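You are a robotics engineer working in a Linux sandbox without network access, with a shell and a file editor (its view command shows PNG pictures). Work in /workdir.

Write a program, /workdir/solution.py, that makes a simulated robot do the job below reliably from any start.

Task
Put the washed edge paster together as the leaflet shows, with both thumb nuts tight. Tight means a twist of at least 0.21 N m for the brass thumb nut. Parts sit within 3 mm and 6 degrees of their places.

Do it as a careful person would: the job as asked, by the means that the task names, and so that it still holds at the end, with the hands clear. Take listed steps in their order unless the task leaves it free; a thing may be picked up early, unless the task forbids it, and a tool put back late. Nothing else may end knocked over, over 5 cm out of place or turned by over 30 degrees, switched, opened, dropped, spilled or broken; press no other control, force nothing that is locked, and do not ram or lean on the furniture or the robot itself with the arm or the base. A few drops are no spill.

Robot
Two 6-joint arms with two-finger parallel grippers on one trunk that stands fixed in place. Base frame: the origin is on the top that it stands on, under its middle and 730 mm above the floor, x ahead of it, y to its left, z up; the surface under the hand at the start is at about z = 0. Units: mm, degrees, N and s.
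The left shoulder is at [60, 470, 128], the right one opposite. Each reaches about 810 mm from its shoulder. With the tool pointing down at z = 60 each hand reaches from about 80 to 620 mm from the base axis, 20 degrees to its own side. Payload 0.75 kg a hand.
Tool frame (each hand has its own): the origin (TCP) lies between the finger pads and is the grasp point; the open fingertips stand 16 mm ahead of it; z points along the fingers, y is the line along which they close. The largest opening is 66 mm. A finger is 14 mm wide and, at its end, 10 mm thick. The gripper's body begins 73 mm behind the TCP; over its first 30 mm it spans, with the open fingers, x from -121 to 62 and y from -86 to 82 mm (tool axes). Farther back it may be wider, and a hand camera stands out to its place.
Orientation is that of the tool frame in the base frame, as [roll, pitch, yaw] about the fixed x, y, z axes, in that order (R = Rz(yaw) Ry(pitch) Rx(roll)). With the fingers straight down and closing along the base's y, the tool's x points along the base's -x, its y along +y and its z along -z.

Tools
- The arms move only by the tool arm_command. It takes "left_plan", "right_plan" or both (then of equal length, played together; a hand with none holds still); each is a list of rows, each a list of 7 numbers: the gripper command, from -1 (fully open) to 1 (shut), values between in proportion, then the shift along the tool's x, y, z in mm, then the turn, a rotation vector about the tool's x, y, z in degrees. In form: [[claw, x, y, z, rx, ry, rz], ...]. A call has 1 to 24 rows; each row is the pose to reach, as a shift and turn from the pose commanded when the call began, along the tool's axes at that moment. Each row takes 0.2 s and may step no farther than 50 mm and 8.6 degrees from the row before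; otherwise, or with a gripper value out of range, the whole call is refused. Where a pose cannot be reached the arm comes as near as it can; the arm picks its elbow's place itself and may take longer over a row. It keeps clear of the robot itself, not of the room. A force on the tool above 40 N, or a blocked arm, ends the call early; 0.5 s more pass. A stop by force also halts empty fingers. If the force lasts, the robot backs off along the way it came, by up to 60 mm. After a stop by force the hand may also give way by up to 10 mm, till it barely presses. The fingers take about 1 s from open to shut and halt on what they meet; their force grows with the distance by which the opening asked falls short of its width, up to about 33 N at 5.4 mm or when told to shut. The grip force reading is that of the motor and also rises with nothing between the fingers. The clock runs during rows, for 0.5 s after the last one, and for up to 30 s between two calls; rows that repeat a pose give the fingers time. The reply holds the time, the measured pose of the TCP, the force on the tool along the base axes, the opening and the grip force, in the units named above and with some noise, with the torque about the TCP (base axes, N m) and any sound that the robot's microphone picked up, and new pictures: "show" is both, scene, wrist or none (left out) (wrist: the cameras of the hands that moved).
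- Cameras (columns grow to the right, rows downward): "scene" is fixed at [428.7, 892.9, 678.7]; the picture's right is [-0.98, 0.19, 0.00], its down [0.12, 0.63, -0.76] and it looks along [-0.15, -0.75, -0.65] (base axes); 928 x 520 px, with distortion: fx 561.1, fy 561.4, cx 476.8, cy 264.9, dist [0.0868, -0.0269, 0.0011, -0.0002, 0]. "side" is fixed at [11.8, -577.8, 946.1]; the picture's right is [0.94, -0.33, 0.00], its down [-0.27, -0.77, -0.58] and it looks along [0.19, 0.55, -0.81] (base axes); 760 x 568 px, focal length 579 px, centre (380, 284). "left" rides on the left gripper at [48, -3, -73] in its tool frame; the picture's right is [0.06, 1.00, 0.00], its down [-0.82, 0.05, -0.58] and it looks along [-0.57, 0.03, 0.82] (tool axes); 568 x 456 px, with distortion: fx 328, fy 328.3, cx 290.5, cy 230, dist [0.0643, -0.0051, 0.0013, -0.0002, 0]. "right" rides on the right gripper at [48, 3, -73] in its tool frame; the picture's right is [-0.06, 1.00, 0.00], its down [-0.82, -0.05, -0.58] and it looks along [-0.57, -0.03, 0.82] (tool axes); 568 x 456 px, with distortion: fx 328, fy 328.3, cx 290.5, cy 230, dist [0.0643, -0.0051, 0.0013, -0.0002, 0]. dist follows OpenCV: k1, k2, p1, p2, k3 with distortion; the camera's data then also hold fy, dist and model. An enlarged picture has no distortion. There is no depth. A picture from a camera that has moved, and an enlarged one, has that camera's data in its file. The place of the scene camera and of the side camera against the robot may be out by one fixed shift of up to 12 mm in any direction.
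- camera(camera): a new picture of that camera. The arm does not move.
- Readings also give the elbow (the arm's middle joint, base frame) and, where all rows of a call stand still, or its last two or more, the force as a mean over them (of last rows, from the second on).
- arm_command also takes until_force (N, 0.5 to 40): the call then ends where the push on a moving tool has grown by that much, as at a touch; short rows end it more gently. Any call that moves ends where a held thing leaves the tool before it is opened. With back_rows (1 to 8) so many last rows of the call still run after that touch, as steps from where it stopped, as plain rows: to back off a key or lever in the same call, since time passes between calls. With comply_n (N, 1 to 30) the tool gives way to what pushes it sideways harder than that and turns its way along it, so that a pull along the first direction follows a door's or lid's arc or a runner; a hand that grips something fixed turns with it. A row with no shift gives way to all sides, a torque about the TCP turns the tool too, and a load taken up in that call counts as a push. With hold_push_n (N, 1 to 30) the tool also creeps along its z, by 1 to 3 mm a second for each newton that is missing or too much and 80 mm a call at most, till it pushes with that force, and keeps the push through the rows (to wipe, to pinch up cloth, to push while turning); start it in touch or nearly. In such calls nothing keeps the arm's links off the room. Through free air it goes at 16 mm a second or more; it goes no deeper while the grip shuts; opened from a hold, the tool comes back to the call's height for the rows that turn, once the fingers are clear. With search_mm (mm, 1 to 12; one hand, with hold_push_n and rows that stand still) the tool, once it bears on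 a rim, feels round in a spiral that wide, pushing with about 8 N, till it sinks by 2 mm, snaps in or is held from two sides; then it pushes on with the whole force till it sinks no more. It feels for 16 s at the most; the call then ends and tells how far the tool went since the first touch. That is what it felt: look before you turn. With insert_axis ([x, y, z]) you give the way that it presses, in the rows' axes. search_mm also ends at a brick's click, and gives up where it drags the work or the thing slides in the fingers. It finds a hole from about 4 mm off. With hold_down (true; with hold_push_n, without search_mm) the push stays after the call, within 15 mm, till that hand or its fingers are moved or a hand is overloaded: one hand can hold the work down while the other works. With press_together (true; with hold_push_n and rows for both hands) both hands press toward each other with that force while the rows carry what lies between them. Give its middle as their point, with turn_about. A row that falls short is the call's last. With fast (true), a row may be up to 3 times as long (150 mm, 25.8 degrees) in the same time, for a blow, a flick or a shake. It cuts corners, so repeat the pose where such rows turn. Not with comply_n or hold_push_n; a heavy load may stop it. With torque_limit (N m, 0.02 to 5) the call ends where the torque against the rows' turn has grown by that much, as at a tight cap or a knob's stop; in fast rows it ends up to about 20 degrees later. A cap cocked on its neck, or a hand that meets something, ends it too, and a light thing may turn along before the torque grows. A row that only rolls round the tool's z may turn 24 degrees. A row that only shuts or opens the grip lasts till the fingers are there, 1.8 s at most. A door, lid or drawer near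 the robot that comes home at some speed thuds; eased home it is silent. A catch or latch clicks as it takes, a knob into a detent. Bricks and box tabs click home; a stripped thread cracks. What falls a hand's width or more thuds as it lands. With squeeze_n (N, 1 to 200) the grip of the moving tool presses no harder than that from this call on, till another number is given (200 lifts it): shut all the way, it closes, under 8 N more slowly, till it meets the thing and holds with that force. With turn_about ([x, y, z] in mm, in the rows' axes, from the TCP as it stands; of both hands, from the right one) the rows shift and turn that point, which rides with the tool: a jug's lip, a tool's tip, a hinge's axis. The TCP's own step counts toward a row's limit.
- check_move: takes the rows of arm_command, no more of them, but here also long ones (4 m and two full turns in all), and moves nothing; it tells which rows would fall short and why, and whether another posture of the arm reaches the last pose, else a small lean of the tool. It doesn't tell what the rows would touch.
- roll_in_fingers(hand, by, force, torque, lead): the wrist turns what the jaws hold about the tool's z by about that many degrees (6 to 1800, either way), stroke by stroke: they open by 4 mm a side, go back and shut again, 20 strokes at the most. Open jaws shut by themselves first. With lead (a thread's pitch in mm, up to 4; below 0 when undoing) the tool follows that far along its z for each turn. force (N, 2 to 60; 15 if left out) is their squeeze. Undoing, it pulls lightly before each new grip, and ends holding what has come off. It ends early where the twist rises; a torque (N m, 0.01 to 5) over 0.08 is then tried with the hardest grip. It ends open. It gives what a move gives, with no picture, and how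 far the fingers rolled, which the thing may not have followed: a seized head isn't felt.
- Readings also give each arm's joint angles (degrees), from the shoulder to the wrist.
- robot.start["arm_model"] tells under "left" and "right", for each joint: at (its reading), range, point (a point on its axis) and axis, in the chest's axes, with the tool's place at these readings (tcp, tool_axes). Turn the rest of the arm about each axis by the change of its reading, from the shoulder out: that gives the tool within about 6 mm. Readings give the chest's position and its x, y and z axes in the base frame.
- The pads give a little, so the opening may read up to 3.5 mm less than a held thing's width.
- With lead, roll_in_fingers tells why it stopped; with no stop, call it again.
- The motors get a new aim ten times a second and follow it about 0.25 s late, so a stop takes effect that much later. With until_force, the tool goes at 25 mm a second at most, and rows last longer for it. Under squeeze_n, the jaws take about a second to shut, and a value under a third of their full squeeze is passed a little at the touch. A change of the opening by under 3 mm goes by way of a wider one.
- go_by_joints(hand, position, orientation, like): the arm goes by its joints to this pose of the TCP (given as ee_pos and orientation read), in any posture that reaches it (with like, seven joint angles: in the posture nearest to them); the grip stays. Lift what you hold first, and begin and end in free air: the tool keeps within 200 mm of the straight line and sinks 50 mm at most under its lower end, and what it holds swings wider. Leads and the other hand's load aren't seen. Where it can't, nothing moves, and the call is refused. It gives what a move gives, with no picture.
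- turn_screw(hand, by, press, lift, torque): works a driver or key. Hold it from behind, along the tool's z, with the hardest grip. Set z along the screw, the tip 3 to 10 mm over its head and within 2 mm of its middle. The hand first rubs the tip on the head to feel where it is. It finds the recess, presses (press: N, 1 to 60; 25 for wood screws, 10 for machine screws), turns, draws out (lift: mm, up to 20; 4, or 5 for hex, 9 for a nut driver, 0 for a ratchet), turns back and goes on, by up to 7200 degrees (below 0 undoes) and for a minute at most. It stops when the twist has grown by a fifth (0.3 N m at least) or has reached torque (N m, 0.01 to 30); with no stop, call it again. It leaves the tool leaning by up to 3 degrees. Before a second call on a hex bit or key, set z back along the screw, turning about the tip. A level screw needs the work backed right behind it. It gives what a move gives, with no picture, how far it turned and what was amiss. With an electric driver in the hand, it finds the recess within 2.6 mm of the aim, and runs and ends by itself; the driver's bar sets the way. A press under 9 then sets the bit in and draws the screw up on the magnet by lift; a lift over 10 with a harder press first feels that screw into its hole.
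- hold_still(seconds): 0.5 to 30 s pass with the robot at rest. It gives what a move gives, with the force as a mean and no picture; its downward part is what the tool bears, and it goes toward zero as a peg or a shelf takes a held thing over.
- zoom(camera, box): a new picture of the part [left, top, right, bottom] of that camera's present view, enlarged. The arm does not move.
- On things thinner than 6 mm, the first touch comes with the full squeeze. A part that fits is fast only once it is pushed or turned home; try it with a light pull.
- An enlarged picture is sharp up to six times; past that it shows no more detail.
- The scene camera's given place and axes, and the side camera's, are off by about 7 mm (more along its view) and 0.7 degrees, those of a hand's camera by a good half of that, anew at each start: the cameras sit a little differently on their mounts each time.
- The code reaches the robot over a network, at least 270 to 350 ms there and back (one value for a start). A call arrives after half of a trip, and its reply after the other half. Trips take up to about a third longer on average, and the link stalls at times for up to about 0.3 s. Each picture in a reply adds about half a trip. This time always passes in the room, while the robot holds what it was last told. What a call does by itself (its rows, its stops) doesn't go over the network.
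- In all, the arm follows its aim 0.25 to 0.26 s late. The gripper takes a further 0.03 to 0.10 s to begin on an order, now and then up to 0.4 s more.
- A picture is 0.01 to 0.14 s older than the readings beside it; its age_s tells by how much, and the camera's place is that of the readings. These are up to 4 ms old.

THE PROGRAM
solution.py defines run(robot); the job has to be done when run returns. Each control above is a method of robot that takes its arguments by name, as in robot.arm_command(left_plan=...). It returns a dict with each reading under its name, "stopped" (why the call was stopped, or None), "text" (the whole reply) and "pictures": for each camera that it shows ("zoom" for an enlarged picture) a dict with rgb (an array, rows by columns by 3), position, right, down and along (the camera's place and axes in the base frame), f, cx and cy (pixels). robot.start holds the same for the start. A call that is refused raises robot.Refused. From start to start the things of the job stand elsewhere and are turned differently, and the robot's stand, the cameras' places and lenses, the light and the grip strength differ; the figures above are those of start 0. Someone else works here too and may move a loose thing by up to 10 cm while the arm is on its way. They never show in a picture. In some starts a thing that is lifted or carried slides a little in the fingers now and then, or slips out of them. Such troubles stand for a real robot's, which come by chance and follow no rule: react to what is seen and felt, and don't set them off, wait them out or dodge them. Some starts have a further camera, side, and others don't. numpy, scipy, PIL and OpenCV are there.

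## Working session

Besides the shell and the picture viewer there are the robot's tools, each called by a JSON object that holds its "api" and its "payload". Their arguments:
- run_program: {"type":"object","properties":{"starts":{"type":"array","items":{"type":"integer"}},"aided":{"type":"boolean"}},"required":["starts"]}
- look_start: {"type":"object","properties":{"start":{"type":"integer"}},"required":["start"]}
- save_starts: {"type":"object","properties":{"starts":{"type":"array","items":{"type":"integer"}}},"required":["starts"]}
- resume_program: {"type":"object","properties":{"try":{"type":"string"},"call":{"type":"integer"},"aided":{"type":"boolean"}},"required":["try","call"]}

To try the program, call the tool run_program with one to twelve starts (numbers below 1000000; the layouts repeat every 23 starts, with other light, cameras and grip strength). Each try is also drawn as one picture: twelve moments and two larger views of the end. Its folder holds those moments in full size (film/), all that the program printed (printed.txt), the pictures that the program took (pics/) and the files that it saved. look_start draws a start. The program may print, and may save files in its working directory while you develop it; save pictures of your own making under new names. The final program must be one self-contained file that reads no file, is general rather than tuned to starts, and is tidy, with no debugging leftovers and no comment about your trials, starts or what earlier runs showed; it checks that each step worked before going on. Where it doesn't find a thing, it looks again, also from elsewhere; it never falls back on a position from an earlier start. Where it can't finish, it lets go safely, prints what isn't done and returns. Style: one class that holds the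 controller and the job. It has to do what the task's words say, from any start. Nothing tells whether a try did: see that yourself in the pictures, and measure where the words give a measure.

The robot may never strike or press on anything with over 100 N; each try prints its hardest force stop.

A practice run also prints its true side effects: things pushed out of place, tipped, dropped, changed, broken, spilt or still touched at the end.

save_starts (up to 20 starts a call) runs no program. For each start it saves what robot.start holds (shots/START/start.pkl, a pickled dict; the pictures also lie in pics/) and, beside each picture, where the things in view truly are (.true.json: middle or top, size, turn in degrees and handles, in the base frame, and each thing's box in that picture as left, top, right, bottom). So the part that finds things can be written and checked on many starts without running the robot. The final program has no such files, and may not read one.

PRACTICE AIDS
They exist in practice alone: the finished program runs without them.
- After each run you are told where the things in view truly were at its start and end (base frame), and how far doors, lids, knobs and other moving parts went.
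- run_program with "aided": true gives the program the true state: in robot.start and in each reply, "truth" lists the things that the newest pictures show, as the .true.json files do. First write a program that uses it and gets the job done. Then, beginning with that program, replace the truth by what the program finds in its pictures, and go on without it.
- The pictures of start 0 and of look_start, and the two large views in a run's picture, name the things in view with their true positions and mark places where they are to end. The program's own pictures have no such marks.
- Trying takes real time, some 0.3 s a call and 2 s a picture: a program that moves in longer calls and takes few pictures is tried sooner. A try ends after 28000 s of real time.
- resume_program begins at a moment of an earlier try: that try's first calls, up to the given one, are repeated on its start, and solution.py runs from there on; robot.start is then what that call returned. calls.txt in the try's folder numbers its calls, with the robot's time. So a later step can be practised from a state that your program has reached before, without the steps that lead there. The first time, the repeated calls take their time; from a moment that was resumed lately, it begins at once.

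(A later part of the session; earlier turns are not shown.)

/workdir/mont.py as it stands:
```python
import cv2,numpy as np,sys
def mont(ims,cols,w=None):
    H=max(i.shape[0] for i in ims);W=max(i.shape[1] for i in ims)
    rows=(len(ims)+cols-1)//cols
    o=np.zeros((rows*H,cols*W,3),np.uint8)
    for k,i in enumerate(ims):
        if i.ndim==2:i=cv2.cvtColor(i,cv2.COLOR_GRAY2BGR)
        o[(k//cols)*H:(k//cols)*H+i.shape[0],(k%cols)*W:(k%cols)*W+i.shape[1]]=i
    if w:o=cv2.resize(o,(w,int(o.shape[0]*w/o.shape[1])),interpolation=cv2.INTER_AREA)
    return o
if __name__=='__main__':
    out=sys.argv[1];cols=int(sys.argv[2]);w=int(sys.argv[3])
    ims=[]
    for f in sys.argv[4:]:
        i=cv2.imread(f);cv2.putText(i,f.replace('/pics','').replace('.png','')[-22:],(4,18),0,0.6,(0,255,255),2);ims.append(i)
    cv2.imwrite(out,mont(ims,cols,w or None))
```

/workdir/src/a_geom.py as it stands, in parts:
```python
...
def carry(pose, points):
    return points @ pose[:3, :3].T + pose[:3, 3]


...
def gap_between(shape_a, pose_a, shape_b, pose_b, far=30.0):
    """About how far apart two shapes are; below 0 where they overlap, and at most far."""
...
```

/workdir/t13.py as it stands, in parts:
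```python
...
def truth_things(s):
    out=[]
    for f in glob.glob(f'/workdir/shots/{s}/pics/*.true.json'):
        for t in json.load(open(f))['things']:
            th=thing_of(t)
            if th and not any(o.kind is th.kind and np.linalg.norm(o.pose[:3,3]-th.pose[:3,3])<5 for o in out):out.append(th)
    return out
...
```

```bash
cd /workdir; sed -n 401,800p src/g_job.py; cat harness.py ed.py dev.py
```

```text
            raise RuntimeError(f"the {kind.name} is not where it was")
        self.grip(arm, thing, approach_opening(kind, move.grasp))
        thing.origin = thing.pose
        self.bring_load(arm, raised(thing.pose, 22), 8.0)
        self.refit_load(self.look(arm), arm)

    def load_miss(self, arm, pose):
        """The step, in base axes, from the pose that the load should have to the one that it has."""
        held = tool_at(arm, arm.reading) @ arm.load.in_hand
        return np.r_[held[:3, 3] - pose[:3, 3], to_step(held @ inv(pose))[3:]]

    def bring_load(self, arm, pose, pace=6.0, touching=False):
        self.glide(arm, pose @ inv(arm.load.in_hand), pace, touching)
        print(f"    z {pose[2, 3]:.1f} miss", self.load_miss(arm, pose).round(1))

    def let_go(self, arm):
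        thing = arm.load
        thing.pose = tool_at(arm, arm.reading) @ thing.in_hand
        self.relax(arm)
        self.set_jaws(arm, release_opening(thing.kind, thing.grasp))
        arm.load = None
        rise = highest_point(thing.kind.shape, thing.pose) + 8 - underside(arm, arm.reading)
        self.glide(arm, raised(tool_at(arm, arm.reading), rise), 6.0)

    def put_down(self, arm, pose):
        thing = arm.load
        self.travel(arm, lean_into_reach(arm, raised(pose, 30) @ inv(thing.in_hand)))
        self.refit_load(self.look(arm), arm)
        for height in (8, 3, -1.5):
            self.bring_load(arm, raised(pose, height))
        self.let_go(arm)
        thing.pose, thing.seat = shift(*(thing.pose - pose)[:2, 3]) @ pose, None

    def load_effects(self, arm):
        return tool_effects(arm.shoulder, arm.reading + arm.zeros, arm.load.in_hand[:3, 3])

    def line_up(self, arm, pose):
        """Hold the load just so far over a pose, and so far aside, that the shoulder alone will bring it there."""
        effects = self.load_effects(arm)
        arc = effects[:3, 1] / effects[2, 1]
        self.bring_load(arm, shift(*5 * arc) @ pose)
        for tries in range(5):
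            miss = self.load_miss(arm, pose)
            print("    lining up", (miss[:3] - arc * miss[2] * (1, 1, 0)).round(1), miss[3:].round(1))
            if np.linalg.norm(miss[:2] - arc[:2] * miss[2]) < 0.45 + 0.05 * tries and 0.8 < miss[2] < 5.5:
                break
            hover = shift(*arc * (miss[2] if 1.5 < miss[2] < 4.5 else 3.5)) @ pose
            self.ease(arm, hover @ inv(arm.load.in_hand), arm.load.in_hand[:3, 3])

    def dip(self, arm, pose, press, sway=0.0):
        """Lower the load toward press mm under a pose, and tell by how much it got under it.

        Only the shoulder presses, so that the load does not skid where it bears. The wrist may sway it from finger to
        finger, since that does not turn it between the pads."""
        effects, goal = self.load_effects(arm), arm.reading - gravity_sag(arm.reading)
        goal[1] += friction_lag(arm.reading)[1] - (self.load_miss(arm, pose)[2] + press) / effects[2, 1]
        aims = np.linspace(arm.aim, goal, 13 if sway else 3)[1:]
        if sway:
            way = np.linalg.solve(effects[[0, 1, 5], 3:], np.r_[tool_at(arm, arm.reading)[:2, 1], 0])
            phases = np.linspace(0, 4 * np.pi, 13)[1:]
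            aims[:, 3:] += np.outer(sway * np.sin(phases), way) + np.outer(np.sin(phases / 2), (0, 0, 1))
        self.send(arm, aims)
        arm.intent, arm.leaning = arm.reading, np.eye(6)[1]
        print(f"    dip {press} {sway} z {pose[2, 3]:.1f}", self.load_miss(arm, pose).round(1))
        return -self.load_miss(arm, pose)[2]

    def enter(self, arm, pose):
        """Try to get the load past the lip on which it would bear in this pose."""
        self.line_up(arm, pose)
        depth = self.dip(arm, pose, 4.5)
        if depth < 3:
            depth = self.dip(arm, pose, 4, 3.5)
        if 1.2 < depth < 3:
            depth = self.dip(arm, pose, 6.5)
        return depth >= 3

    def sink(self, arm, pose):
        """Press the load, which the frame now guides, down to a pose. Tells whether it got there."""
        self.bring_load(arm, raised(pose, -2), 4.0, True)
        for press, sway in ((4, 0), (4, 4), (6, 5), (7, 0)):
            if self.load_miss(arm, pose)[2] < 0:
                break
            self.dip(arm, raised(pose, max(self.load_miss(arm, pose)[2] - 3, 0)), press, sway)
        return self.load_miss(arm, pose)[2] < 0

    def seat_pose(self, seat, twin, height=None):
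        return self.frame.pose @ shift(seat[0], seat[1], seat[2] if height is None else height) @ twin

    def vantage(self, arm, tool):
        """A posture level with this pose of the tool, and near it, from which edges of the frame show both ways."""
        options, obstacles = [], self.obstacles(arm.load)
        for offset in ((0, 0), (40, 0), (40, 40), (40, -40), (80, 0), (80, 50), (80, -50), (0, 60), (0, -60)):
            joints = lean_into_reach(arm, shift(*tool[:2, :2] @ offset) @ tool)
            if joints is None or (options and path_gap(arm, [joints], obstacles) < 20):
                continue
            there = tool_at(arm, joints)
            screens = self.screens(self.frame, arm.load) + [
                (arm.load.kind.shape, there @ arm.load.in_hand, 0.7), (finger_shape(round(arm.opening)), there, 1.0)]
            back = inv(there @ arm.mount)
            edges = visible_edges(arm.lens, FRAME.shape, back @ self.frame.pose,
                                  [(shape, back @ pose, margin) for shape, pose, margin in screens])
            options.append((np.abs(FRAME.shape.edge.along[edges.index[edges.outer], :2]).sum(axis=0).min(), joints))
            if options[-1][0] > 35:
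                break
        print("  vantage", [round(option[0]) for option in options])
        return max(options, key=lambda option: option[0], default=(0, None))[1]

    def insert(self, arm, seat, twin, entry):
        """Carry the load over its seat, see that the frame is still there, and set the load in."""
        thing = arm.load
        above = functools.partial(self.seat_pose, seat, twin)
        high = max(entry + 24, 132 - lowest_point(thing.kind.shape, twin))
        self.travel(arm, self.vantage(arm, above(high) @ inv(thing.in_hand)))
        shot = self.look(arm)
        self.refit_load(shot, arm)
        self.refit_frame(shot)
        if np.linalg.norm(self.load_miss(arm, above(high))[:2]) > 4:
            self.bring_load(arm, above(high), 20.0)
        for offsets in TRIALS:
            self.bring_load(arm, above(entry + 13), 12.0)
            shot = self.look(arm)
            self.refit_load(shot, arm)
            self.refit_frame(shot)
            for offset in offsets:
                aside = shift(*shot.tool[:2, :2] @ offset)
                if self.enter(arm, aside @ above(entry)):
                    if self.sink(arm, above(seat[2] + 1.5)):
                        self.let_go(arm)
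                        thing.pose, thing.seat, thing.twin, thing.arm = above(), seat, twin, arm
                        return
                    break
            self.relax(arm)
        self.frame_in_doubt = True
        raise RuntimeError(f"the {thing.kind.name} does not go in")

    def measure_seated(self, thing, arm, spread, content=lambda pose: True):
        """Fit a part that has been set into the frame: from above it and then, unless content with that, from aside."""
        self.take_turn(arm)
        self.rise(arm)
        self.open_wide(arm)
        fits = []
        for attempt in range(3):
            if attempt:
                postures = looking_postures(arm, [thing.pose[:3, 3]], (200, 250), (20, 35))[0]
                change = np.abs(postures - arm.reading).max(axis=1)
                self.travel(arm, first_free(arm, postures[np.argsort(np.abs(change - 80))], self.obstacles()))
            shot = self.look(arm)
            self.refit_frame(shot)
            fit = self.refit(shot, thing, spread, 3.5 * spread)
            print(f"  seated {thing.kind.name}: {fit.support:.2f} of {fit.count}",
                  to_step(inv(thing.pose) @ fit.pose).round(1))
            if fit.support > 0.4 and fit.count > 40:
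                fits.append(fit)
                steps = [to_step(inv(thing.pose) @ fit.pose) for fit in fits]
                pose = thing.pose @ from_step(np.average(steps, axis=0, weights=[fit.support ** 3 for fit in fits]))
                if content(pose):
                    break
        if not fits:
            self.forget(thing)
            raise RuntimeError(f"the {thing.kind.name} is not in its place")
        return pose

    def sits_right(self, thing, pose):
        place, slack = self.seat_pose(thing.seat, thing.twin), 1 + 0.12 * min(thing.resets, 2)
        x, y, z = (pose - place)[:3, 3]
        return (np.linalg.norm([x, y, max(z, 0)]) < 2.4 * slack
                and np.linalg.norm(to_step(inv(place) @ pose)[3:]) < 4.5 * slack)

    def check_seated(self, thing, entry):
        """See that a part sits in its place. If it does not, take it up and set it in again."""
        arm, kind = thing.arm, thing.kind
        thing.pose = self.measure_seated(thing, arm, spread_of((1, 1, 1.5), 1.5), functools.partial(self.sits_right, thing))
        if self.sits_right(thing, thing.pose):
            thing.pose, thing.done = self.seat_pose(thing.seat, thing.twin), True
            return
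        thing.resets += 1
        print(f"The {kind.name} does not sit right.")
        tool = thing.pose @ kind.grasps[thing.grasp]
        self.set_jaws(arm, release_opening(kind, thing.grasp) + 3)
        self.travel(arm, lean_into_reach(arm, raised(tool, 128 - lowest_point(hand_shape(WIDE_OPEN), tool))))
        self.grip(arm, thing, release_opening(kind, thing.grasp) + 3)
        self.bring_load(arm, raised(thing.pose, entry + 15 - thing.seat[2]))
        self.insert(arm, thing.seat, thing.twin, entry)

    # ------------------------------------------------------------ the nuts

    def roll(self, arm, degrees, step, **limit):
        """Turn the wrist alone, by at most 24 steps. Gives the twist that then opposes tightening."""
        count = min(int(abs(degrees) / step) + 1, 24)
        degrees = float(np.clip(degrees, -count * step, count * step))
        rows = [[arm.claw, 0, 0, 0, 0, 0, degrees * (k + 1) / count] for k in range(count)]
        reply = self.note(self.robot.arm_command(**{arm.hand + "_plan": rows}, show="none", **limit))
        arm.aim, arm.intent = arm.aim + degrees * np.eye(6)[5], arm.reading
        if reply["stopped"]:
            print("    ", reply["stopped"])
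            self.resume(arm, reply)
        return Record(stopped=reply["stopped"],
                      twist=-tool_at(arm, arm.reading)[:3, 2] @ reply[arm.hand + "_wrist_torque"])

    def nut_grip(self, nut, foot):
        return self.frame.pose @ shift(nut.seat[0], nut.seat[1], foot + 6.5 + FINGERTIP) @ DOWN

    def plan_strokes(self, nut):
        """The arm that best reaches a nut from above, and the widest span through which its wrist can turn there."""
        options = []
        for arm in self.arms:
            tool = self.nut_grip(nut, nut.seat[2])
            postures = [lean_into_reach(arm, tool @ turn(Z, half), 9.0) for half in (0, 180)]
            for joints in [joints for joints in postures if joints is not None][:1]:
                spans = [[]]
                for wrist in range(-160, 161, 10):
                    pose = tool_at(arm, np.r_[joints[:5], wrist])
                    if gap_to(self.obstacles(nut), hand_shape(NUT_OPENING), pose, 10.0) > 6:
                        spans[-1].append(wrist)
                    else:
                        spans.append([])
                span = max(spans, key=len)
                if len(span) > 8:
                    cost = strain(arm, np.r_[joints[:5], 0]) + 20 / len(span) + 500 * (1 + pose[2, 2])
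                    options.append(Record(arm=arm, cost=cost, first=span[0], last=span[-1],
                                          start=np.r_[joints[:5], span[0]]))
        if not options:
            raise RuntimeError("no hand can turn the thumb nut")
        return cheapest(options)

    def centre_on_nut(self, arm, nut, foot, heights):
        """Bring the open fingers round the nut, by way of these heights over it, without turning the wrist."""
        for height in heights:
            tool, now = raised(self.nut_grip(nut, foot), height), tool_at(arm, arm.reading)
            tool = tool @ turn(Z, yaw_of(inv(tool) @ now))
            miss = (now - tool)[:3, 3]
            print("    at the nut", miss.round(1))
            if np.linalg.norm(miss) > 5:
                self.glide(arm, tool, 6.0)
            elif np.linalg.norm(miss[:2]) > 1.0 or abs(miss[2]) > 1.5:
                self.ease(arm, tool)

    def pull_tight(self, arm, idle, last):
        """Turn on in small steps. Gives the highest twist, beyond that of the idle wrist, that the nut has taken."""
        twists = []
        while arm.aim[5] < last + 3 and len(twists) < 24:
            twists.append(self.roll(arm, 2.5, 24).twist - idle)
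            if min(twists[-2:]) > 1.4 * TIGHT or twists[-1] > 2 * TIGHT or (len(twists) > 5 and max(twists) < 0.08):
                break
        print("    twists", np.round(twists, 2))
        return max(twists, default=0.0)

    def screw_down(self, nut):
        """Run a nut down its stud, stroke by stroke, until it is tight, and see that it sits on the keeper plate."""
        strokes = self.plan_strokes(nut)
        arm, foot = strokes.arm, nut.pose[2, 3]
        self.take_turn(arm)
        self.open_wide(arm)
        self.travel(arm, lean_into_reach(arm, raised(tool_at(arm, strokes.start), 30)))
        self.refit_frame(self.look(arm))
        self.set_jaws(arm, NUT_OPENING)
        self.centre_on_nut(arm, nut, foot, (12, 5, 1))
        idle, turned, twists = [0.05], 0.0, [0.0]
        while max(twists) < 1.4 * TIGHT and sum(twist > 1.15 * TIGHT for twist in twists) < 2 and turned < 8 * 360:
            self.roll(arm, strokes.first - arm.aim[5], 23)
            self.centre_on_nut(arm, nut, foot, (0, 0))
            self.set_jaws(arm, 0)
            if not self.holds(arm, nut):
                break
            start, felt = arm.reading[5], Record(stopped=None)
            while arm.aim[5] < strokes.last - 1 and not felt.stopped:
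                felt = self.roll(arm, strokes.last - arm.aim[5], 20 if foot > KEEPER_TOP + 2.5 else 8, torque_limit=0.14)
                print(f"    wrist {arm.reading[5]:.0f} twist {felt.twist:.2f} foot {foot:.1f}")
                if not felt.stopped and felt.twist < 0.15:
                    idle.append(felt.twist)
            if felt.stopped:
                twists.append(self.pull_tight(arm, np.median(idle), strokes.last))
            turned += max(arm.reading[5] - start, 120)
            foot = max(foot - THREAD_PITCH * (arm.reading[5] - start) / 360, KEEPER_TOP)
            self.relax(arm)
            self.set_jaws(arm, NUT_OPENING)
        self.set_jaws(arm, NUT_OPENING)
        self.glide(arm, raised(tool_at(arm, arm.reading), 20), 6.0)
        nut.pose = self.seat_pose(nut.seat, nut.twin, foot)
        foot = self.measure_seated(nut, arm, spread_of((0.3, 0.3, 1.5), 0.5))[2, 3] - self.frame.pose[2, 3]
        nut.pose = self.seat_pose(nut.seat, nut.twin, np.clip(foot, KEEPER_TOP, nut.seat[2]))
        if max(twists) < 1.15 * TIGHT or foot > KEEPER_TOP + 2.5:
            raise RuntimeError("the thumb nut is not tight yet")
        nut.tight = True

    # ------------------------------------------------------------ the job

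    def recover(self):
        """After any trouble: both hands empty and above the things, and the frame's place known."""
        for arm in self.arms:
            thing = arm.load
            if thing:
                self.relax(arm)
                if not self.holds(arm, thing):
                    self.drop_load(arm)
            elif arm.claw == 1:
                self.set_jaws(arm, arm.opening + 10)
            self.rise(arm)
        if self.frame_in_doubt:
            self.find_moved_frame()
            self.frame_in_doubt = False
        for arm in self.arms:
            if arm.load:
                self.put_down(arm, arm.load.origin)

    def drop_load(self, arm):
        thing, arm.load = arm.load, None
        thing.pose = tool_at(arm, arm.reading) @ thing.in_hand
        self.forget(thing)

    def advance(self, kind, seats, entry):
        """Do the next thing that a step of the leaflet needs. Tells whether the step is complete."""
        for thing in self.known(kind):
            if thing.seat and not thing.done:
                self.check_seated(thing, entry)
                return False
            if thing.seat and kind is NUT and not thing.tight:
                self.screw_down(thing)
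                return False
        seats = [seat for seat in seats if all(thing.seat != seat for thing in self.known(kind))]
        if not seats:
            return True
        if all(thing.seat for thing in self.known(kind)):
            self.search(kind)
        things = [thing for thing in self.known(kind) if not thing.seat]
        if not things:
            raise RuntimeError(f"the {kind.name} was not found")
        thing, seat, move = self.plan_move(things, seats, entry)
        twin = inv(self.frame.pose @ shift(*seat)) @ move.leave
        self.pick(thing, move)
        if move.target.seat:
            self.insert(move.arm, seat, twin, entry)
        else:
            self.put_down(move.arm, move.leave)
        return False

    def persist(self, action, tries):
        """Repeat an action until it says that it is complete, recovering from troubles in between."""
        troubled = False
        for _ in range(tries):
            try:
                if troubled:
                    self.recover()
                troubled = False
                if action():
                    return True
            except self.troubles as trouble:
                print(f"Trouble: {trouble}.")
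                troubled = True
        return False

    def withdraw(self):
        self.recover()
        for arm in self.arms:
            self.open_wide(arm)
            self.park(arm)
        return True

    def run(self):
        steps = list(STEPS)
        if self.persist(self.survey, 2):
            while steps and self.persist(functools.partial(self.advance, *steps[0]), 8 + 8 * len(steps[0][1])):
                steps.pop(0)
        self.persist(self.withdraw, 3)
        if steps:
            print("Not done:", ", ".join(kind.name for kind, _, _ in steps))
        else:
            print("The edge paster is put together, and both thumb nuts are tight.")


def run(robot):
    EdgePasterJob(robot).run()
exec(open('/workdir/t13.py').read().split("if __name__")[0])
import traceback,io,contextlib,builtins
KINDS={k.name:k for k in NAMES.values()}
def said(r): return ' '.join(l for l in r['text'].split('\n') if not l.startswith(('stops so far','t:','left_','right_','chest','left joints','right joints')))
class Wrap:
    def __init__(s,robot,n=0): s.r=robot;s.start=robot.start;s.Refused=robot.Refused;s.n=n;s.t=0;s.last=None;s.log=open('replies.txt','w');s.truth={}
    def __getattr__(s,name):
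        def call(**k):
            if s.n>CAP[0]: raise KeyError('cap')
            r=getattr(s.r,name)(**k);s.n+=1;s.last=r
            h='left' if ('left_plan' in k or k.get('hand')=='left') else 'right'
            if 't' in r:
                s.t=r['t'];s.log.write(f"{s.n} {name} t={r['t']} {h} pos={r[h+'_ee_pos']} F={r[h+'_wrist_force']} op={r[h+'_opening']} gf={r[h+'_grasp_force']} stop={r['stopped']} "+said(r)+'\n');s.log.flush()
                if said(r).strip(): print('   SAID',s.n,said(r))
            if r.get('truth'): s.log.write(f"{s.n} truth "+json.dumps([{k:v for k,v in t.items() if k not in('box','size')} for t in r['truth']])+'\n')
            return r
        return call
_fit=fit_shape;_count=[0]
def fit_shape(views,shape,guess,spread,*a,**k):
    f=_fit(views,shape,guess,spread,*a,**k)
    if not QUIET[0] and len(views)==1:
        v,cam,scr=views[0];_count[0]+=1;print(f'[{_count[0]}]',end='')
        if not hasattr(v,'file'):
            v.file=f'img{_count[0]:03d}.jpg';cv2.imwrite('f/'+v.file,np.ascontiguousarray(v.rgb[:,:,::-1]),[1,97])
        pickle.dump((dict(file=v.file,focal=v.focal,centre=v.centre,dist=v.dist,size=v.size,white=v.white),cam,[(name_of(s),p,m) for s,p,m in scr],name_of(shape),guess,spread,f.pose),open(f'f/fit{_count[0]:03d}.pkl','wb'))
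    return f
QUIET=[False];CAP=[1050]
FIXED={'tips':OPEN_TIPS,'mast':MAST,'pedestal':PEDESTAL,**{n:k.shape for n,k in KINDS.items()}}
def name_of(shape):
    for n,s in FIXED.items():
        if s is shape:return n
    return round(2*shape.solids[1].corners[0,1])
def shape_named(n): return FIXED[n] if n in FIXED else finger_shape(n)
class Saver(pickle.Pickler):
    def persistent_id(s,o):
        if isinstance(o,Record):
            for n,k in KINDS.items():
                if k is o:return n
        for n,k in FIXED.items():
            if k is o:return 'shape '+n
class Loader(pickle.Unpickler):
    def persistent_load(s,n): return FIXED[n[6:]] if n.startswith('shape ') else KINDS[n]
def save_state(job,tag):
    for a in job.arms: a.lens=Record(**{k:v for k,v in vars(a.lens).items() if k in('focal','centre','dist','size')})
    Saver(open(f'f/state{job.robot.n}.pkl','wb')).dump(({k:v for k,v in vars(job).items() if k not in('robot','troubles')},job.robot.n))
    print(f'== call {job.robot.n} t={job.robot.t} {tag}',flush=True)
def load_state(robot,f):
    d,n=Loader(open(f,'rb')).load();job=EdgePasterJob.__new__(EdgePasterJob);vars(job).update(d)
    if robot: job.robot=Wrap(robot,n);job.troubles=(RuntimeError,robot.Refused)
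    return job
def load_fit(f):
    d,cam,scr,name,guess,spread,pose=pickle.load(open(f,'rb'));rgb=cv2.imread(os.path.dirname(f)+'/'+d['file'])[:,:,::-1].copy()
    v=make_view(dict(rgb=rgb,right=X,down=Y,along=Z,position=np.zeros(3),f=d['focal'][0],fy=d['focal'][1],cx=d['centre'][0]+.5,cy=d['centre'][1]+.5,dist=d['dist']),d['white'])
    return Record(view=v,cam=cam,screens=[(shape_named(n),p,m) for n,p,m in scr],shape=shape_named(name),name=name,guess=guess,spread=spread,pose=pose)
def show(d,pose,scale=2,crop=True):
    b=inv(d.cam);return overlay(d.view,[(d.shape,b@pose,[(s,b@p,m) for s,p,m in d.screens])],scale,crop)
def refit(d,**k): return _fit([(d.view,d.cam,d.screens)],d.shape,d.guess,d.spread,**k)
def side_by_side(ims,f='v/a.jpg',h=None):
    h=h or max(i.shape[0] for i in ims);cv2.imwrite(f,np.hstack([cv2.resize(i,None,fx=h/i.shape[0],fy=h/i.shape[0])[:h] for i in ims]),[1,90])
_follow=EdgePasterJob.follow;JLOG=[]
def _logged(self,arm,path,*a,**k):
    before=(arm.reading.copy(),arm.aim.copy(),arm.leaning.copy());_follow(self,arm,path,*a,**k)
    JLOG.append((arm.hand,*before,arm.intent.copy(),arm.reading.copy(),arm.aim.copy(),arm.leaning.copy(),None if not arm.load else arm.load.kind.name))
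EdgePasterJob.follow=_logged
_advance=EdgePasterJob.advance
def _adv(self,kind,*a):
    save_state(self,kind.name);return _advance(self,kind,*a)
EdgePasterJob.advance=_adv
def drive(robot,state=None,body=None):
    os.makedirs('f',exist_ok=True);t0=time.time();c0=time.process_time()
    open('f/src.py','w').write(''.join(open(f).read() for f in sorted(glob.glob('/workdir/src/*.py'))))
    with open('log.txt','w',buffering=1) as log,contextlib.redirect_stdout(log):
        try:
            if state:
                job=load_state(robot,state);job.survey=lambda:True
                _s=save_state
                globals()['save_state']=lambda job,tag:(vars(job).pop('survey',None),_s(job,tag))
            else: job=EdgePasterJob(Wrap(robot))
            body(job) if body else job.run()
        except Exception: traceback.print_exc(file=log)
    pickle.dump(JLOG,open('f/jlog.pkl','wb'))
    lines=open('log.txt').read().split('\n')
    print('\n'.join([l[:150] for l in lines if l.startswith(('Trouble','The '))][:8]+[l for l in lines[-4:] if l and not l.startswith(('Trouble','The ',' ','[','=='))]),f'\nreal {time.time()-t0:.0f} cpu {time.process_time()-c0:.0f} calls {job.robot.n}')
def load_shots(run,job,first=0,last=9999,opening=66):
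    out=[]
    for f in sorted(glob.glob(f'/workdir/runs/{run}*/pics/*.png'),key=lambda f:int(os.path.basename(f).split('_')[0])):
        n,h=os.path.basename(f)[:-4].split('_')[:2]
        if h in('left','right') and first<=int(n)<=last and int(n)>0:
            arm=job.arms[h=='right'];view=make_view(load_pic(f))
            out.append(place_shot(Record(view=view,arm=arm,joints=solve_joints(arm.drawn_shoulder,view.pose@inv(arm.drawn_mount)),opening=opening,n=int(n))))
    return out
def sheet(shots,items,cols=4,width=1900,f='v/a.jpg'):
    fs=[]
    for s in shots:
        b=inv(s.camera);cv2.imwrite(f'/workdir/v/{s.n}.png',overlay(s.view,[(sh,b@p,[]) for sh,p in items],1.0,False));fs.append(f'v/{s.n}.png')
    os.system(f'cd /workdir; python3 mont.py {f} {cols} {width} '+' '.join(fs))
def edit(f,*pairs):
    s=open('/workdir/src/'+f).read()
    for a,b in pairs:
        assert s.count(a)==1,(f,a,s.count(a))
        s=s.replace(a,b)
    open('/workdir/src/'+f,'w').write(s)
def cut(f,a,b,new):
    s=open('/workdir/src/'+f).read();i=s.index(a);j=s.index(b,i) if b else len(s)
    open('/workdir/src/'+f,'w').write(s[:i]+new+s[j:])
import pickle,json,glob,sys,os,time
for _f in sorted(glob.glob('/workdir/src/*.py')):
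    exec(compile(open(_f).read(),_f,'exec'))
sys.path.insert(0,"/workdir")
from mont import mont
np.set_printoptions(precision=2,suppress=True,linewidth=160)
def load_pic(f):
    if f.endswith('.pkl'): return pickle.load(open(f,'rb'))
    p=json.load(open(f[:-4]+'.json')); p['rgb']=cv2.imread(f)[:,:,::-1].copy(); return p
def overlay(view,items,scale=2,crop=True,img=None):
    im=cv2.resize(np.ascontiguousarray(view.rgb[:,:,::-1]),None,fx=scale,fy=scale,interpolation=cv2.INTER_CUBIC) if img is None else img
    allp=[]
    for shape,pose,screens in items:
        e=visible_edges(view,shape,pose,screens,5000)
        for p,o in zip(e.pixel,e.outer):
            q=((p+0.5)*scale-0.5).round().astype(int)
            im[max(q[1],0):q[1]+1+(scale>1.5),max(q[0],0):q[0]+1+(scale>1.5)]=(0,255,255) if o else (255,0,255)
        allp.append(e.pixel)
    if crop and sum(map(len,allp)):
        p=np.vstack(allp)*scale; lo=np.maximum(p.min(0)-20,0).astype(int);hi=(p.max(0)+20).astype(int)
        im=im[lo[1]:hi[1],lo[0]:hi[0]]
    return im
def cam_spread(pose_in_cam,mm=(4,4,4),deg=(2,2,2),pivot=(0,0,0)):
    # spread of the shape (own axes) due to camera uncertainty
    out=[]
    for k,s in enumerate(list(mm)+list(deg)):
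        d=np.zeros(6);d[k]=0.01
        out.append(to_step(inv(pose_in_cam)@shift(*pivot)@from_step(d)@inv(shift(*pivot))@pose_in_cam)*100*s)
    return np.array(out).T
SH={'left':np.array([60,470,128.]),'right':np.array([60,-470,128.])}
def links(hand,q):
    T=shift(*SH[hand]);out=[]
    for pre,ax,a in zip([(0,0,0),(0,0,0),(59.55,0,300),(0,0,300),(0,0,0),(0,0,0)],[Z,Y,Y,Z,Y,Z],q):
        T=T@shift(*pre)@turn(ax,a);out.append(T)
    return out
def FK(hand,q): return links(hand,q)[-1]@shift(0,0,199.7)
def IK(hand,T):
    w=T[:3,3]-199.7*T[:3,2]-SH[hand];r=np.hypot(w[0],w[1]);d=np.linalg.norm(w);L1=np.hypot(59.55,300);L2=300;o=np.arctan2(59.55,300)
    if d>L1+L2: return None
    e=np.arccos((d*d-L1*L1-L2*L2)/(2*L1*L2));a=np.arctan2(r,w[2])-np.arctan2(L2*np.sin(e),L1+L2*np.cos(e))
    q1,q2,q3=np.degrees([np.arctan2(w[1],w[0]),a-o,e+o])
    R=(turn(Z,q1)@turn(Y,q2+q3))[:3,:3].T@T[:3,:3]
    return np.array([q1,q2,q3,*np.degrees([np.arctan2(R[1,2],R[0,2]),np.arccos(R[2,2]),np.arctan2(R[2,1],-R[2,0])])])
def read_pose(r,hand):
    T=np.eye(4);T[:3,:3]=Rotation.from_euler('xyz',r[hand+'_orientation'],degrees=True).as_matrix();T[:3,3]=r[hand+'_ee_pos'];return T
def go(robot,hand,T):
    return robot.go_by_joints(hand=hand,position=[float(x) for x in T[:3,3]],orientation=[float(x) for x in Rotation.from_matrix(T[:3,:3]).as_euler('xyz',degrees=True)])
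def rows_to(A,B,g,n=1,hold=0):
    s=to_step(inv(A)@B);n=max(n,int(np.ceil(max(np.linalg.norm(s[:3])/48,np.linalg.norm(s[3:])/8.4))))
    return [[g]+[float(x) for x in s*(k+1)/n] for k in range(n)]+[[g]+[float(x) for x in s]]*hold
def slim(r): return {k:v for k,v in r.items() if k!='pictures'}
def jmove(robot,hand,q0,q1,g,**kw):
    n=2
    while True:
        P=[FK(hand,q0+(q1-q0)*k/n) for k in range(n+1)]
        st=np.array([to_step(inv(a)@b) for a,b in zip(P,P[1:])])
        if np.linalg.norm(st[:,:3],axis=1).max()<45 and np.linalg.norm(st[:,3:],axis=1).max()<8: break
        n+=1
    for i in range(0,n,16):
        r=robot.arm_command(**{hand+'_plan':[[g]+[float(x) for x in to_step(inv(P[i])@p)] for p in P[i+1:i+17]]},**kw)
    return r
```

```bash
cd /workdir; cat t13.py sv.py fv.py e2.py; cat lay.txt | head -40; ls runs | tail -40; ps aux | head -30
```

```text
exec(open('/workdir/dev.py').read())
NAMES={'trough':TROUGH,'brass bearing':BRASS_BEARING,'blue bearing':BLUE_BEARING,'steel':STEEL_ROLLER,'rubber':RUBBER_ROLLER,'keeper':KEEPER,'thumb':NUT,'feed':FEED_TABLE,'wiper':WIPER,'frame':FRAME,'cradle':CRADLE,'leaflet':LEAFLET}
def thing_of(t):
    for n,k in NAMES.items():
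        if n in t['name']:
            R=turn(Z,t['yaw'])
            if k is STEEL_ROLLER and t['centre'][2]<24:R=R@turn(Y,-3.2)
            if k is WIPER and t['centre'][2]<30:R=R@WIPER.rests[1]
            P=shift(*t['centre'])@R@shift(*-k.shape.middle)
            if k in(FRAME,CRADLE,LEAFLET):P[2,3]=0
            if k is WIPER:P[2,3]-=lowest_point(k.shape,P)
            return make_thing(k,P)
def truth_things(s):
    out=[]
    for f in glob.glob(f'/workdir/shots/{s}/pics/*.true.json'):
        for t in json.load(open(f))['things']:
            th=thing_of(t)
            if th and not any(o.kind is th.kind and np.linalg.norm(o.pose[:3,3]-th.pose[:3,3])<5 for o in out):out.append(th)
    return out
if __name__=='__main__':
  import io,contextlib
  for s in map(int,sys.argv[1:]):
    st=pickle.load(open(f'shots/{s}/start.pkl','rb'));job=EdgePasterJob(Record(start=st,Refused=KeyError));job.things=truth_things(s)
    if not job.known(LEAFLET):job.things.append(make_thing(LEAFLET,shift(620,0,0)@turn(Z,-90)))
    job.frame=job.known(FRAME)[0];line=[];t0=time.time()
    for kind,seats,entry in STEPS:
        seats=list(seats)
        for k in range(6):
            c=[t for t in job.known(kind) if t.seat is None]
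            if not c or not seats:break
            try:
                with contextlib.redirect_stdout(io.StringIO()): th,seat,m=job.plan_move(c,seats,entry)
            except RuntimeError: line.append(kind.name[:5]+' FAIL');break
            tilt=lambda P:int(np.degrees(np.arccos(min(1,-(P@kind.grasps[m.grasp])[2,2]))))
            line.append(kind.name[:3]+f' {"" if m.target.seat else "R"}{m.arm.hand[0]}{m.cost:.0f}/{tilt(m.take)}')
            th.pose=m.leave
            if m.target.seat:
                th.seat=seat;seats.remove(seat)
                if kind is NUT:
                    try:k=job.plan_strokes(th);line[-1]+=f'[{k.arm.hand[0]}{k.last-k.first} e{k.start[2]:.0f}]'
                    except RuntimeError:line[-1]+='[FAIL]'
    print(s,f'{time.time()-t0:.0f}s',', '.join(line),flush=True)
exec(open('/workdir/t13.py').read().split("if __name__")[0])
def load_survey(f):
    lay,raw,arms=pickle.load(open(f,'rb'));arms={a['hand']:Record(**a) for a in arms};shots=[]
    for hand,j,readings,p in raw:
        p=dict(p);p['rgb']=cv2.imdecode(p['rgb'],1);arm=arms[hand];tool=tool_at(arm,j)
        shots.append(Record(view=make_view(p),arm=arm,joints=j,tool=tool,camera=tool@arm.mount,fingers=(finger_shape(66),tool,1.0)))
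    return lay,shots,list(arms.values())
def pose_err(kind,a,b):
    best=None
    for t in kind.twins:
        s=to_step(inv(a@t)@b);d=np.linalg.norm(carry(a@t,kind.centre)-carry(b,kind.centre));r=np.linalg.norm(s[3:])
        if best is None or r<best[1]:best=(d,r)
    return best
import re
def truth_of_start(lay,extra={3:(600,0),4:(561,8)}):
    return truth_things(lay)
# python3 fv.py run cols crop n1 n2 ... : overlays of fits
exec(open('/workdir/harness.py').read())
run=glob.glob(f'/workdir/runs/{sys.argv[1]}*')[0];fs=[]
for n in sys.argv[4:]:
    d=load_fit(f'{run}/f/fit{int(n):03d}.pkl');c=int(sys.argv[3])
    im=show(d,d.pose,3 if c else 1.5,bool(c))
    if c:
        k=600/max(im.shape[:2]);im=cv2.resize(im,None,fx=k,fy=k,interpolation=cv2.INTER_AREA)
    cv2.imwrite(f'/workdir/v/{n}.png',im);fs.append(f'v/{n}.png')
os.system(f'cd /workdir; python3 mont.py v/a.jpg {sys.argv[2]} {min(1800,int(sys.argv[2])*(500 if c else 750))} '+' '.join(fs))
exec(open('/workdir/harness.py').read())
import re
def run(robot):
    job=EdgePasterJob(robot);rng=np.random.default_rng(int(abs(robot.start['left_ee_pos'][0]*10)));out=[];t0=time.time()
    while len(out)<700 and time.time()-t0<420:
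        arm=job.arms[rng.integers(2)];side=np.sign(arm.drawn_shoulder[1,3])
        if rng.random()<.55:
            r,b=rng.uniform(115,230),rng.uniform(-130,40)*side;p=arm.drawn_shoulder[:2,3]+r*np.array([np.cos(np.radians(b)),np.sin(np.radians(b))])
        else:
            r,b=rng.uniform(60,170),rng.uniform(-60,110)*side;p=r*np.array([np.cos(np.radians(b)),np.sin(np.radians(b))])
        a=rng.uniform(0,360);R=turn(Z,a)@turn(Y,rng.choice([0,rng.uniform(0,45)]))@turn(Z,rng.uniform(0,360))@DOWN
        zs=np.linspace(220,20,21);tools=np.array([shift(*p,z)@R for z in zs]);q=solve_joints(arm.drawn_shoulder,tools)
        ok=np.isfinite(strain(arm,q))
        if not ok[-1] or ok.sum()<8:continue
        tools=tools[ok];q=q[ok];claw=float(rng.choice([-1,0,0.5]))
        start=tool_pose(arm.drawn_shoulder,arm.aim);back=inv(start)
        path=[tool_pose(arm.drawn_shoulder,arm.aim+(q[0]-arm.aim)*k/4) for k in(1,2,3)]+list(tools)
        try:r=robot.check_move(**{arm.hand+'_plan':[[claw]+to_step(back@T).tolist() for T in path]})
        except robot.Refused as e:
            if len(out)<5:print('REF',e)
            continue
        if len(out)<4:print(r['text'][:900])
        out.append((arm.hand,claw,np.array(path),r['text']))
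    pickle.dump(out,open('cm.pkl','wb'));print(len(out),time.time()-t0)
--- 0 ['scene', 'right', 'left', 'side'] [316.2, 157.0, 269.2] [278.5, -73.5, 268.2] [0.1, -0.2, 128.0] [60.0, 470.0, 0.0] [428.7 892.9 678.7] [  11.8 -577.8  946.1]
   blue bearing [149, 157, 17] [26, 32, 34] 165.0 0 
   blue bearing [450, 336, 17] [26, 32, 34] 89.0 0 
   brass bearing [66, 139, 12] [26, 32, 24] -67.0 0 
   brass bearing [85, 196, 12] [26, 32, 24] 81.0 0 
   brass thumb nut [316, -430, 9] [28, 28, 17] 77.0 0 
   brass thumb nut [390, -123, 9] [28, 28, 17] -177.0 0 
   edge paster frame [329, 101, 59] [210, 160, 119] 171.0 0 
   grey rubber roller [423, -123, 15] [188, 30, 30] 89.0 9 
   keeper plate [196, -53, 6] [22, 72, 12] 14.0 0 
   keeper plate [455, -298, 6] [22, 72, 12] 29.0 0 
   leaflet [574, 50, 133] [420, 193, 265] -90.0 0 
   red paste wiper [399, 522, 38] [80, 35, 75] -144.0 0 
   roller cradle [304, -255, 18] [150, 124, 36] -99.0 0 
   steel paste roller [268, -259, 34] [208, 52, 52] -99.0 7 
   white paste trough [240, 433, 13] [92, 55, 26] 95.0 0 
   yellow feed table [374, 274, 39] [106, 54, 78] -71.0 0 
--- 1 ['scene', 'right', 'left', 'side'] [307.3, 174.3, 268.9] [279.6, -72.4, 268.5] [-0.1, -0.0, 128.1] [60.0, 470.0, 0.0] [-277.9 1127.4 1314.4] [ -24.9   71.5 1068.9]
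   blue bearing [167, 364, 17] [26, 32, 34] -93.0 0 
   blue bearing [404, 167, 17] [26, 32, 34] 2.0 0 
   brass bearing [377, 366, 12] [26, 32, 24] 37.0 0 
   brass bearing [477, 65, 12] [26, 32, 24] -82.0 0 
   brass thumb nut [218, -108, 9] [28, 28, 17] -156.0 0 
   brass thumb nut [305, -253, 9] [28, 28, 17] -25.0 0 
   edge paster frame [258, 18, 59] [210, 160, 119] -174.0 0 
   grey rubber roller [188, -175, 15] [188, 30, 30] 178.0 0 
   keeper plate [200, -279, 6] [22, 72, 12] -2.0 0 
   keeper plate [425, -7, 6] [22, 72, 12] 124.0 0 
   leaflet [624, 6, 133] [420, 193, 265] -90.0 0 
   red paste wiper [196, 202, 38] [80, 35, 75] -109.0 0 
   roller cradle [428, -236, 18] [150, 124, 36] -84.0 0 
   steel paste roller [394, -250, 34] [208, 52, 52] -84.0 7 
   white paste trough [294, 238, 13] [92, 55, 26] 25.0 0 
   yellow feed table [426, 255, 39] [106, 54, 78] 19.0 0 
--- 2 ['scene', 'right', 'left', 'side'] [319.8, 149.9, 268.7] [259.2, -125.6, 293.4] [0.1, 0.0, 127.8] [60.0, 470.0, 0.0] [ 291.3 -868.1  692. ] [  30.1   21.4 1179. ]
   blue bearing [113, 30, 17] [26, 32, 34] -51.0 0 
   blue bearing [408, 361, 17] [26, 32, 34] -89.0 0 
   brass bearing [216, 210, 12] [26, 32, 24] 4.0 0 
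   brass bearing [229, 332, 12] [26, 32, 24] -159.0 0 
   brass thumb nut [274, -221, 9] [28, 28, 17] -38.0 0 
014_start1
015_start1
016_start1
017_start1
018_start1
019_start1
020_start1
021_start1
022_start1
023_start1
024_start23
024_start25
024_start26
024_start27
024_start31
024_start33
024_start36
024_start37
025_start47
025_start48
025_start51
026_start47
027_start47
028_start47
029_start47
030_start47
031_start46
031_start48
031_start51
031_start57
032_start49
032_start50
032_start52
032_start54
032_start56
032_start58
032_start59
032_start60
033_start49
033_start52
USER       PID %CPU %MEM    VSZ   RSS TTY      STAT START   TIME COMMAND
root         1  0.2  0.2  63284 12056 ?        S<Ll 15:45   0:37 /process_api --firecracker-init --addr 0.0.0.0:2024 --max-ws-buffer-size 32768 --block-local-connections --log-vsock-port 5002 --control-vsock-port 5001 --listen-vsock-port 2024 --tcp-readiness-only --auth-required
root         2  0.0  0.0      0     0 ?        S    15:45   0:00 [kthreadd]
root         3  0.0  0.0      0     0 ?        S    15:45   0:00 [pool_workqueue_release]
root         4  0.0  0.0      0     0 ?        I<   15:45   0:00 [kworker/R-rcu_gp]
root         5  0.0  0.0      0     0 ?        I<   15:45   0:00 [kworker/R-sync_wq]
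root         6  0.0  0.0      0     0 ?        I<   15:45   0:00 [kworker/R-kvfree_rcu_reclaim]
root         7  0.0  0.0      0     0 ?        I<   15:45   0:00 [kworker/R-slub_flushwq]
root         8  0.0  0.0      0     0 ?        I<   15:45   0:00 [kworker/R-netns]
root        10  0.0  0.0      0     0 ?        I<   15:45   0:00 [kworker/0:0H-kblockd]
root        12  0.0  0.0      0     0 ?        I    15:45   0:00 [kworker/u8:0-events_unbound]
root        13  0.0  0.0      0     0 ?        I<   15:45   0:00 [kworker/R-mm_percpu_wq]
root        14  0.0  0.0      0     0 ?        S    15:45   0:00 [ksoftirqd/0]
root        15  0.0  0.0      0     0 ?        I    15:45   0:02 [rcu_preempt]
root        16  0.0  0.0      0     0 ?        S    15:45   0:00 [rcu_exp_par_gp_kthread_worker/0]
root        17  0.0  0.0      0     0 ?        S    15:45   0:00 [rcu_exp_gp_kthread_worker]
root        18  0.0  0.0      0     0 ?        S    15:45   0:00 [migration/0]
root        19  0.0  0.0      0     0 ?        I<   15:45   0:00 [kworker/R-vmap_drain]
root        20  0.0  0.0      0     0 ?        I<   15:45   0:00 [kworker/R-vmap_drain_helpers]
root        21  0.0  0.0      0     0 ?        S    15:45   0:00 [cpuhp/0]
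root        22  0.0  0.0      0     0 ?        S    15:45   0:00 [cpuhp/1]
root        23  0.0  0.0      0     0 ?        S    15:45   0:00 [migration/1]
root        24  0.0  0.0      0     0 ?        S    15:45   0:00 [ksoftirqd/1]
root        26  0.0  0.0      0     0 ?        I<   15:45   0:00 [kworker/1:0H-events_highpri]
root        27  0.0  0.0      0     0 ?        S    15:45   0:00 [kdevtmpfs]
root        28  0.0  0.0      0     0 ?        I<   15:45   0:00 [kworker/R-inet_frag_wq]
root        29  0.0  0.0      0     0 ?        I    15:45   0:00 [rcu_tasks_kthread]
root        30  0.0  0.0      0     0 ?        I    15:45   0:00 [rcu_tasks_rude_kthread]
root        31  0.0  0.0      0     0 ?        I    15:45   0:00 [rcu_tasks_trace_kthread]
root        32  0.0  0.0      0     0 ?        I<   15:45   0:00 [kworker/R-cgroup_pidlist_destroy]
```

```bash
cd /workdir; export OMP_NUM_THREADS=1 OPENBLAS_NUM_THREADS=1; grep -E "^---|wiper" lay.txt | awk '/^---/{l=$2} /wiper/{print l,$0}'; cat t40.py; cat > t41.py <<'E'
exec(open('/workdir/dev.py').read())
for i,r in enumerate(WIPER.rests): print(i,'up in wiper axes',r[2,:3],'com z',carry(r,WIPER.centre)[2])
E
python3 t41.py; grep -h "out of reach" runs/032*/replies.txt | cut -c1-500 | head -5
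```

```text
0    red paste wiper [399, 522, 38] [80, 35, 75] -144.0 0 
1    red paste wiper [196, 202, 38] [80, 35, 75] -109.0 0 
2    red paste wiper [195, 9, 38] [80, 35, 75] -50.0 0 
3    red paste wiper [445, 308, 38] [80, 35, 75] 25.0 0 
4    red paste wiper [373, 61, 38] [80, 35, 75] 157.0 0 
5    red paste wiper [111, -142, 38] [80, 35, 75] 170.0 0 
6    red paste wiper [397, 257, 38] [80, 35, 75] -147.0 0 
7    red paste wiper [289, 321, 38] [80, 35, 75] 142.0 0 
8    red paste wiper [129, 339, 16] [80, 35, 75] 180.0 63 
9    red paste wiper [165, 95, 38] [80, 35, 75] -162.0 0 
10    red paste wiper [236, 105, 38] [80, 35, 75] 100.0 0 
11    red paste wiper [206, 293, 38] [80, 35, 75] -3.0 0 
12    red paste wiper [427, 102, 38] [80, 35, 75] 18.0 0 
13    red paste wiper [326, 188, 38] [80, 35, 75] -135.0 0 
14    red paste wiper [122, -47, 38] [80, 35, 75] 164.0 0 
15    red paste wiper [283, 407, 38] [80, 35, 75] -84.0 0 
16    red paste wiper [162, 292, 38] [80, 35, 75] -131.0 0 
17    red paste wiper [284, 193, 38] [80, 35, 75] -1.0 0 
18    red paste wiper [442, 67, 38] [80, 35, 75] -139.0 0 
19    red paste wiper [303, -228, 38] [80, 35, 75] -11.0 0 
20    red paste wiper [331, 291, 38] [80, 35, 75] -67.0 0 
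21    red paste wiper [171, 206, 38] [80, 35, 75] -109.0 0 
22    red paste wiper [407, 402, 38] [80, 35, 75] -80.0 0 
exec(open('/workdir/t13.py').read().split("if __name__")[0])
for kind in (TROUGH,BRASS_BEARING,BLUE_BEARING,KEEPER,NUT,FEED_TABLE,WIPER):
    holds=[]
    for rest in kind.rests:
        w=ways_to_hold(kind,rest);ok={g:c for g,c in sorted(zip(w.grasps,w.costs),key=lambda x:-x[1]) if gap_between(hand_shape(release_opening(kind,g)),kind.grasps[g],kind.shape,np.eye(4))>.8};holds.append(ok)
    print(kind.name,len(kind.grasps))
    for k,rest in enumerate(kind.rests):
        print('  ',k,'down',-rest[2,:3],'h',round(carry(rest,kind.centre)[2]),len(holds[k]),' '.join(f"{min([holds[k][g]+h[g] for g in holds[k] if g in h],default=99):5.1f}" for h in holds))
0 up in wiper axes [0. 0. 1.] com z 34.0
1 up in wiper axes [0.   0.89 0.45] com z 19.67739820203302
2 up in wiper axes [1. 0. 0.] com z 40.00000000005341
3 up in wiper axes [-1.  0.  0.] com z 40.00000000005341
4 up in wiper axes [ 0.   -0.99 -0.13] com z 10.288943161871455
5 up in wiper axes [ 0.    0.9  -0.44] com z 22.42174025254846
6 up in wiper axes [ 0.  0. -1.] com z 41.00000000001571
327 arm_command t=688.6 right pos=[190.4, -425.4, 101.9] F=[-0.2, 0.8, 2.9] op=65.9 gf=0.0 stop=None right hand out of reach, approached as far as the arm can: row 17 (row 17: the arm would meet the robot's body; short by 20.0 mm and 0.0 degrees) stops so far: 1, the hardest at 71 N
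331 arm_command t=694.3 right pos=[188.9, -426.5, 102.0] F=[0.9, 0.5, 3.6] op=35.9 gf=0.0 stop=None right hand out of reach, approached as far as the arm can: row 7 (row 7: the arm would meet the robot's body; short by 10.0 mm and 0.0 degrees) stops so far: 1, the hardest at 71 N
332 arm_command t=697.2 right pos=[187.2, -427.4, 102.5] F=[-0.1, 1.4, 3.1] op=35.9 gf=0.0 stop=None right hand out of reach, approached as far as the arm can: row 10 (row 10: the arm would meet the robot's body; short by 12.0 mm and 0.0 degrees) stops so far: 1, the hardest at 71 N
333 arm_command t=698.2 right pos=[187.2, -427.2, 101.5] F=[-0.1, 0.3, 3.2] op=35.9 gf=0.1 stop=None right hand out of reach, approached as far as the arm can: row 1 (row 1: the arm would meet the robot's body; short by 4.0 mm and 0.0 degrees) stops so far: 1, the hardest at 71 N
338 arm_command t=712.8 right pos=[196.3, -421.1, 339.6] F=[-1.8, -1.9, -4.4] op=65.9 gf=0.0 stop=None right hand out of reach, approached as far as the arm can: row 3 (row 3: joint 5 at its end (1 is at the shoulder); short by 4.0 mm and 1.0 degrees) stops so far: 1, the hardest at 71 N
```

```bash
cd /workdir; export OMP_NUM_THREADS=1 OPENBLAS_NUM_THREADS=1; grep -c "out of reach" runs/03[0-2]*/replies.txt; python3 - <<'E'
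import pickle,re,collections
d=pickle.load(open('/workdir/runs/033_start49/cm.pkl','rb'))
seen=set()
for h,c,p,t in d:
    k=re.sub(r'[-\d.]+','N',t)[:140]
    if k not in seen and len(seen)<9: seen.add(k);print(repr(t[:520]));print()
E
python3 - <<'E'
exec(open('/workdir/t13.py').read().split("if __name__")[0])
for lay in range(23):
    th=truth_things(lay);L=[t for t in th if t.kind is LEAFLET]
    out=[]
    for t in th:
        if t.kind in(LEAFLET,):continue
        c=carry(t.pose,t.kind.centre)
        g=gap_between(t.kind.shape,t.pose,LEAFLET.shape,L[0].pose,60) if L else 99
        if g<35 or (c[0]>420 and abs(c[1])>440) or c[0]>500: out.append(f"{t.kind.name} {c[:2].round()} {g:.0f}")
    print(lay,out)
E
```

```text
runs/030_start47/replies.txt:0
runs/031_start46/replies.txt:0
runs/031_start48/replies.txt:0
runs/031_start51/replies.txt:0
runs/031_start57/replies.txt:0
runs/032_start49/replies.txt:31
runs/032_start50/replies.txt:0
runs/032_start52/replies.txt:32
runs/032_start54/replies.txt:0
runs/032_start56/replies.txt:1
runs/032_start58/replies.txt:0
runs/032_start59/replies.txt:0
runs/032_start60/replies.txt:0
"left hand would fall short: row 16, 17, 18, 19, 20, 21, 22, 23, 24 (row 16: the arm would meet the robot's body; short by 6.0 mm and 0.0 degrees; no clear posture reaches the last pose from here)"

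'every row is in reach'

"left hand would fall short: row 20, 21, 22, 23, 24 (row 20: the arm would meet the robot's body; short by 12.0 mm and 0.0 degrees; no clear posture reaches the last pose from here; it does with the tool turned by [15.0, 26.0, 0.0] degrees about the base axes)"

'left hand would fall short: row 4, 5, 6, 7, 8, 9, 10, 11, 12, 13, 14, 15, 16, 17, 18, 19, 20, 21, 22, 23, 24 (row 4: joint 6 at its end (1 is at the shoulder); short by 27.0 mm and 53.0 degrees; another posture of the arm reaches the last pose)'

'left hand would fall short: row 4, 5, 6, 7, 8, 9, 10, 11, 12, 13, 14, 15, 16, 17, 18, 19 (row 4: joint 6 at its end (1 is at the shoulder); short by 23.0 mm and 34.0 degrees; another posture of the arm reaches the last pose)'

"left hand would fall short: row 19, 20, 21, 22, 23, 24 (row 19: the arm would meet the robot's body; short by 9.0 mm and 0.0 degrees; no clear posture reaches the last pose from here)"

"left hand would fall short: row 22, 23, 24 (row 22: the arm would meet the robot's body; short by 9.0 mm and 0.0 degrees; no clear posture reaches the last pose from here; it does with the tool turned by [-15.0, 0.0, 0.0] degrees about the base axes)"

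"left hand would fall short: row 15, 16, 17, 18, 19, 20, 21, 22, 23, 24 (row 15: the arm would meet the robot's body; short by 7.0 mm and 0.0 degrees; no clear posture reaches the last pose from here)"

"left hand would fall short: row 21, 22, 23, 24 (row 21: the arm would meet the robot's body; short by 6.0 mm and 0.0 degrees; no clear posture reaches the last pose from here; it does with the tool turned by [23.0, 14.0, 14.0] degrees about the base axes)"

0 ['frame [329. 101.] 27']
1 ['brass bearing [477.  65.] 28', 'cradle [ 428. -236.] 32']
2 ['rubber roller [ 501. -339.] 23', 'feed table [513. 428.] 60']
3 []
4 []
5 ['rubber roller [ 526. -498.] 99', 'feed table [522. 247.] 99']
6 ['cradle [ 441. -331.] 16']
7 ['keeper plate [ 453. -172.] 33', 'steel roller [ 515. -338.] 60']
8 ['blue bearing [532. 204.] 99']
9 []
10 ['brass bearing [537. 248.] 99']
11 ['brass bearing [542. 319.] 60']
12 ['feed table [643. 327.] 99']
13 ['brass bearing [553. 341.] 37']
14 ['frame [400. -23.] 22', 'cradle [ 435. -264.] 14']
15 []
16 []
17 []
18 ['keeper plate [ 537. -362.] 60', 'wiper [445.  63.] 33', 'thumb nut [ 475. -126.] 35']
19 ['rubber roller [ 459. -466.] 99']
20 []
21 ['keeper plate [ 444. -106.] 34', 'blue bearing [462. 101.] 25', 'thumb nut [ 571. -267.] 43']
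22 ['feed table [542. 299.] 52']
```

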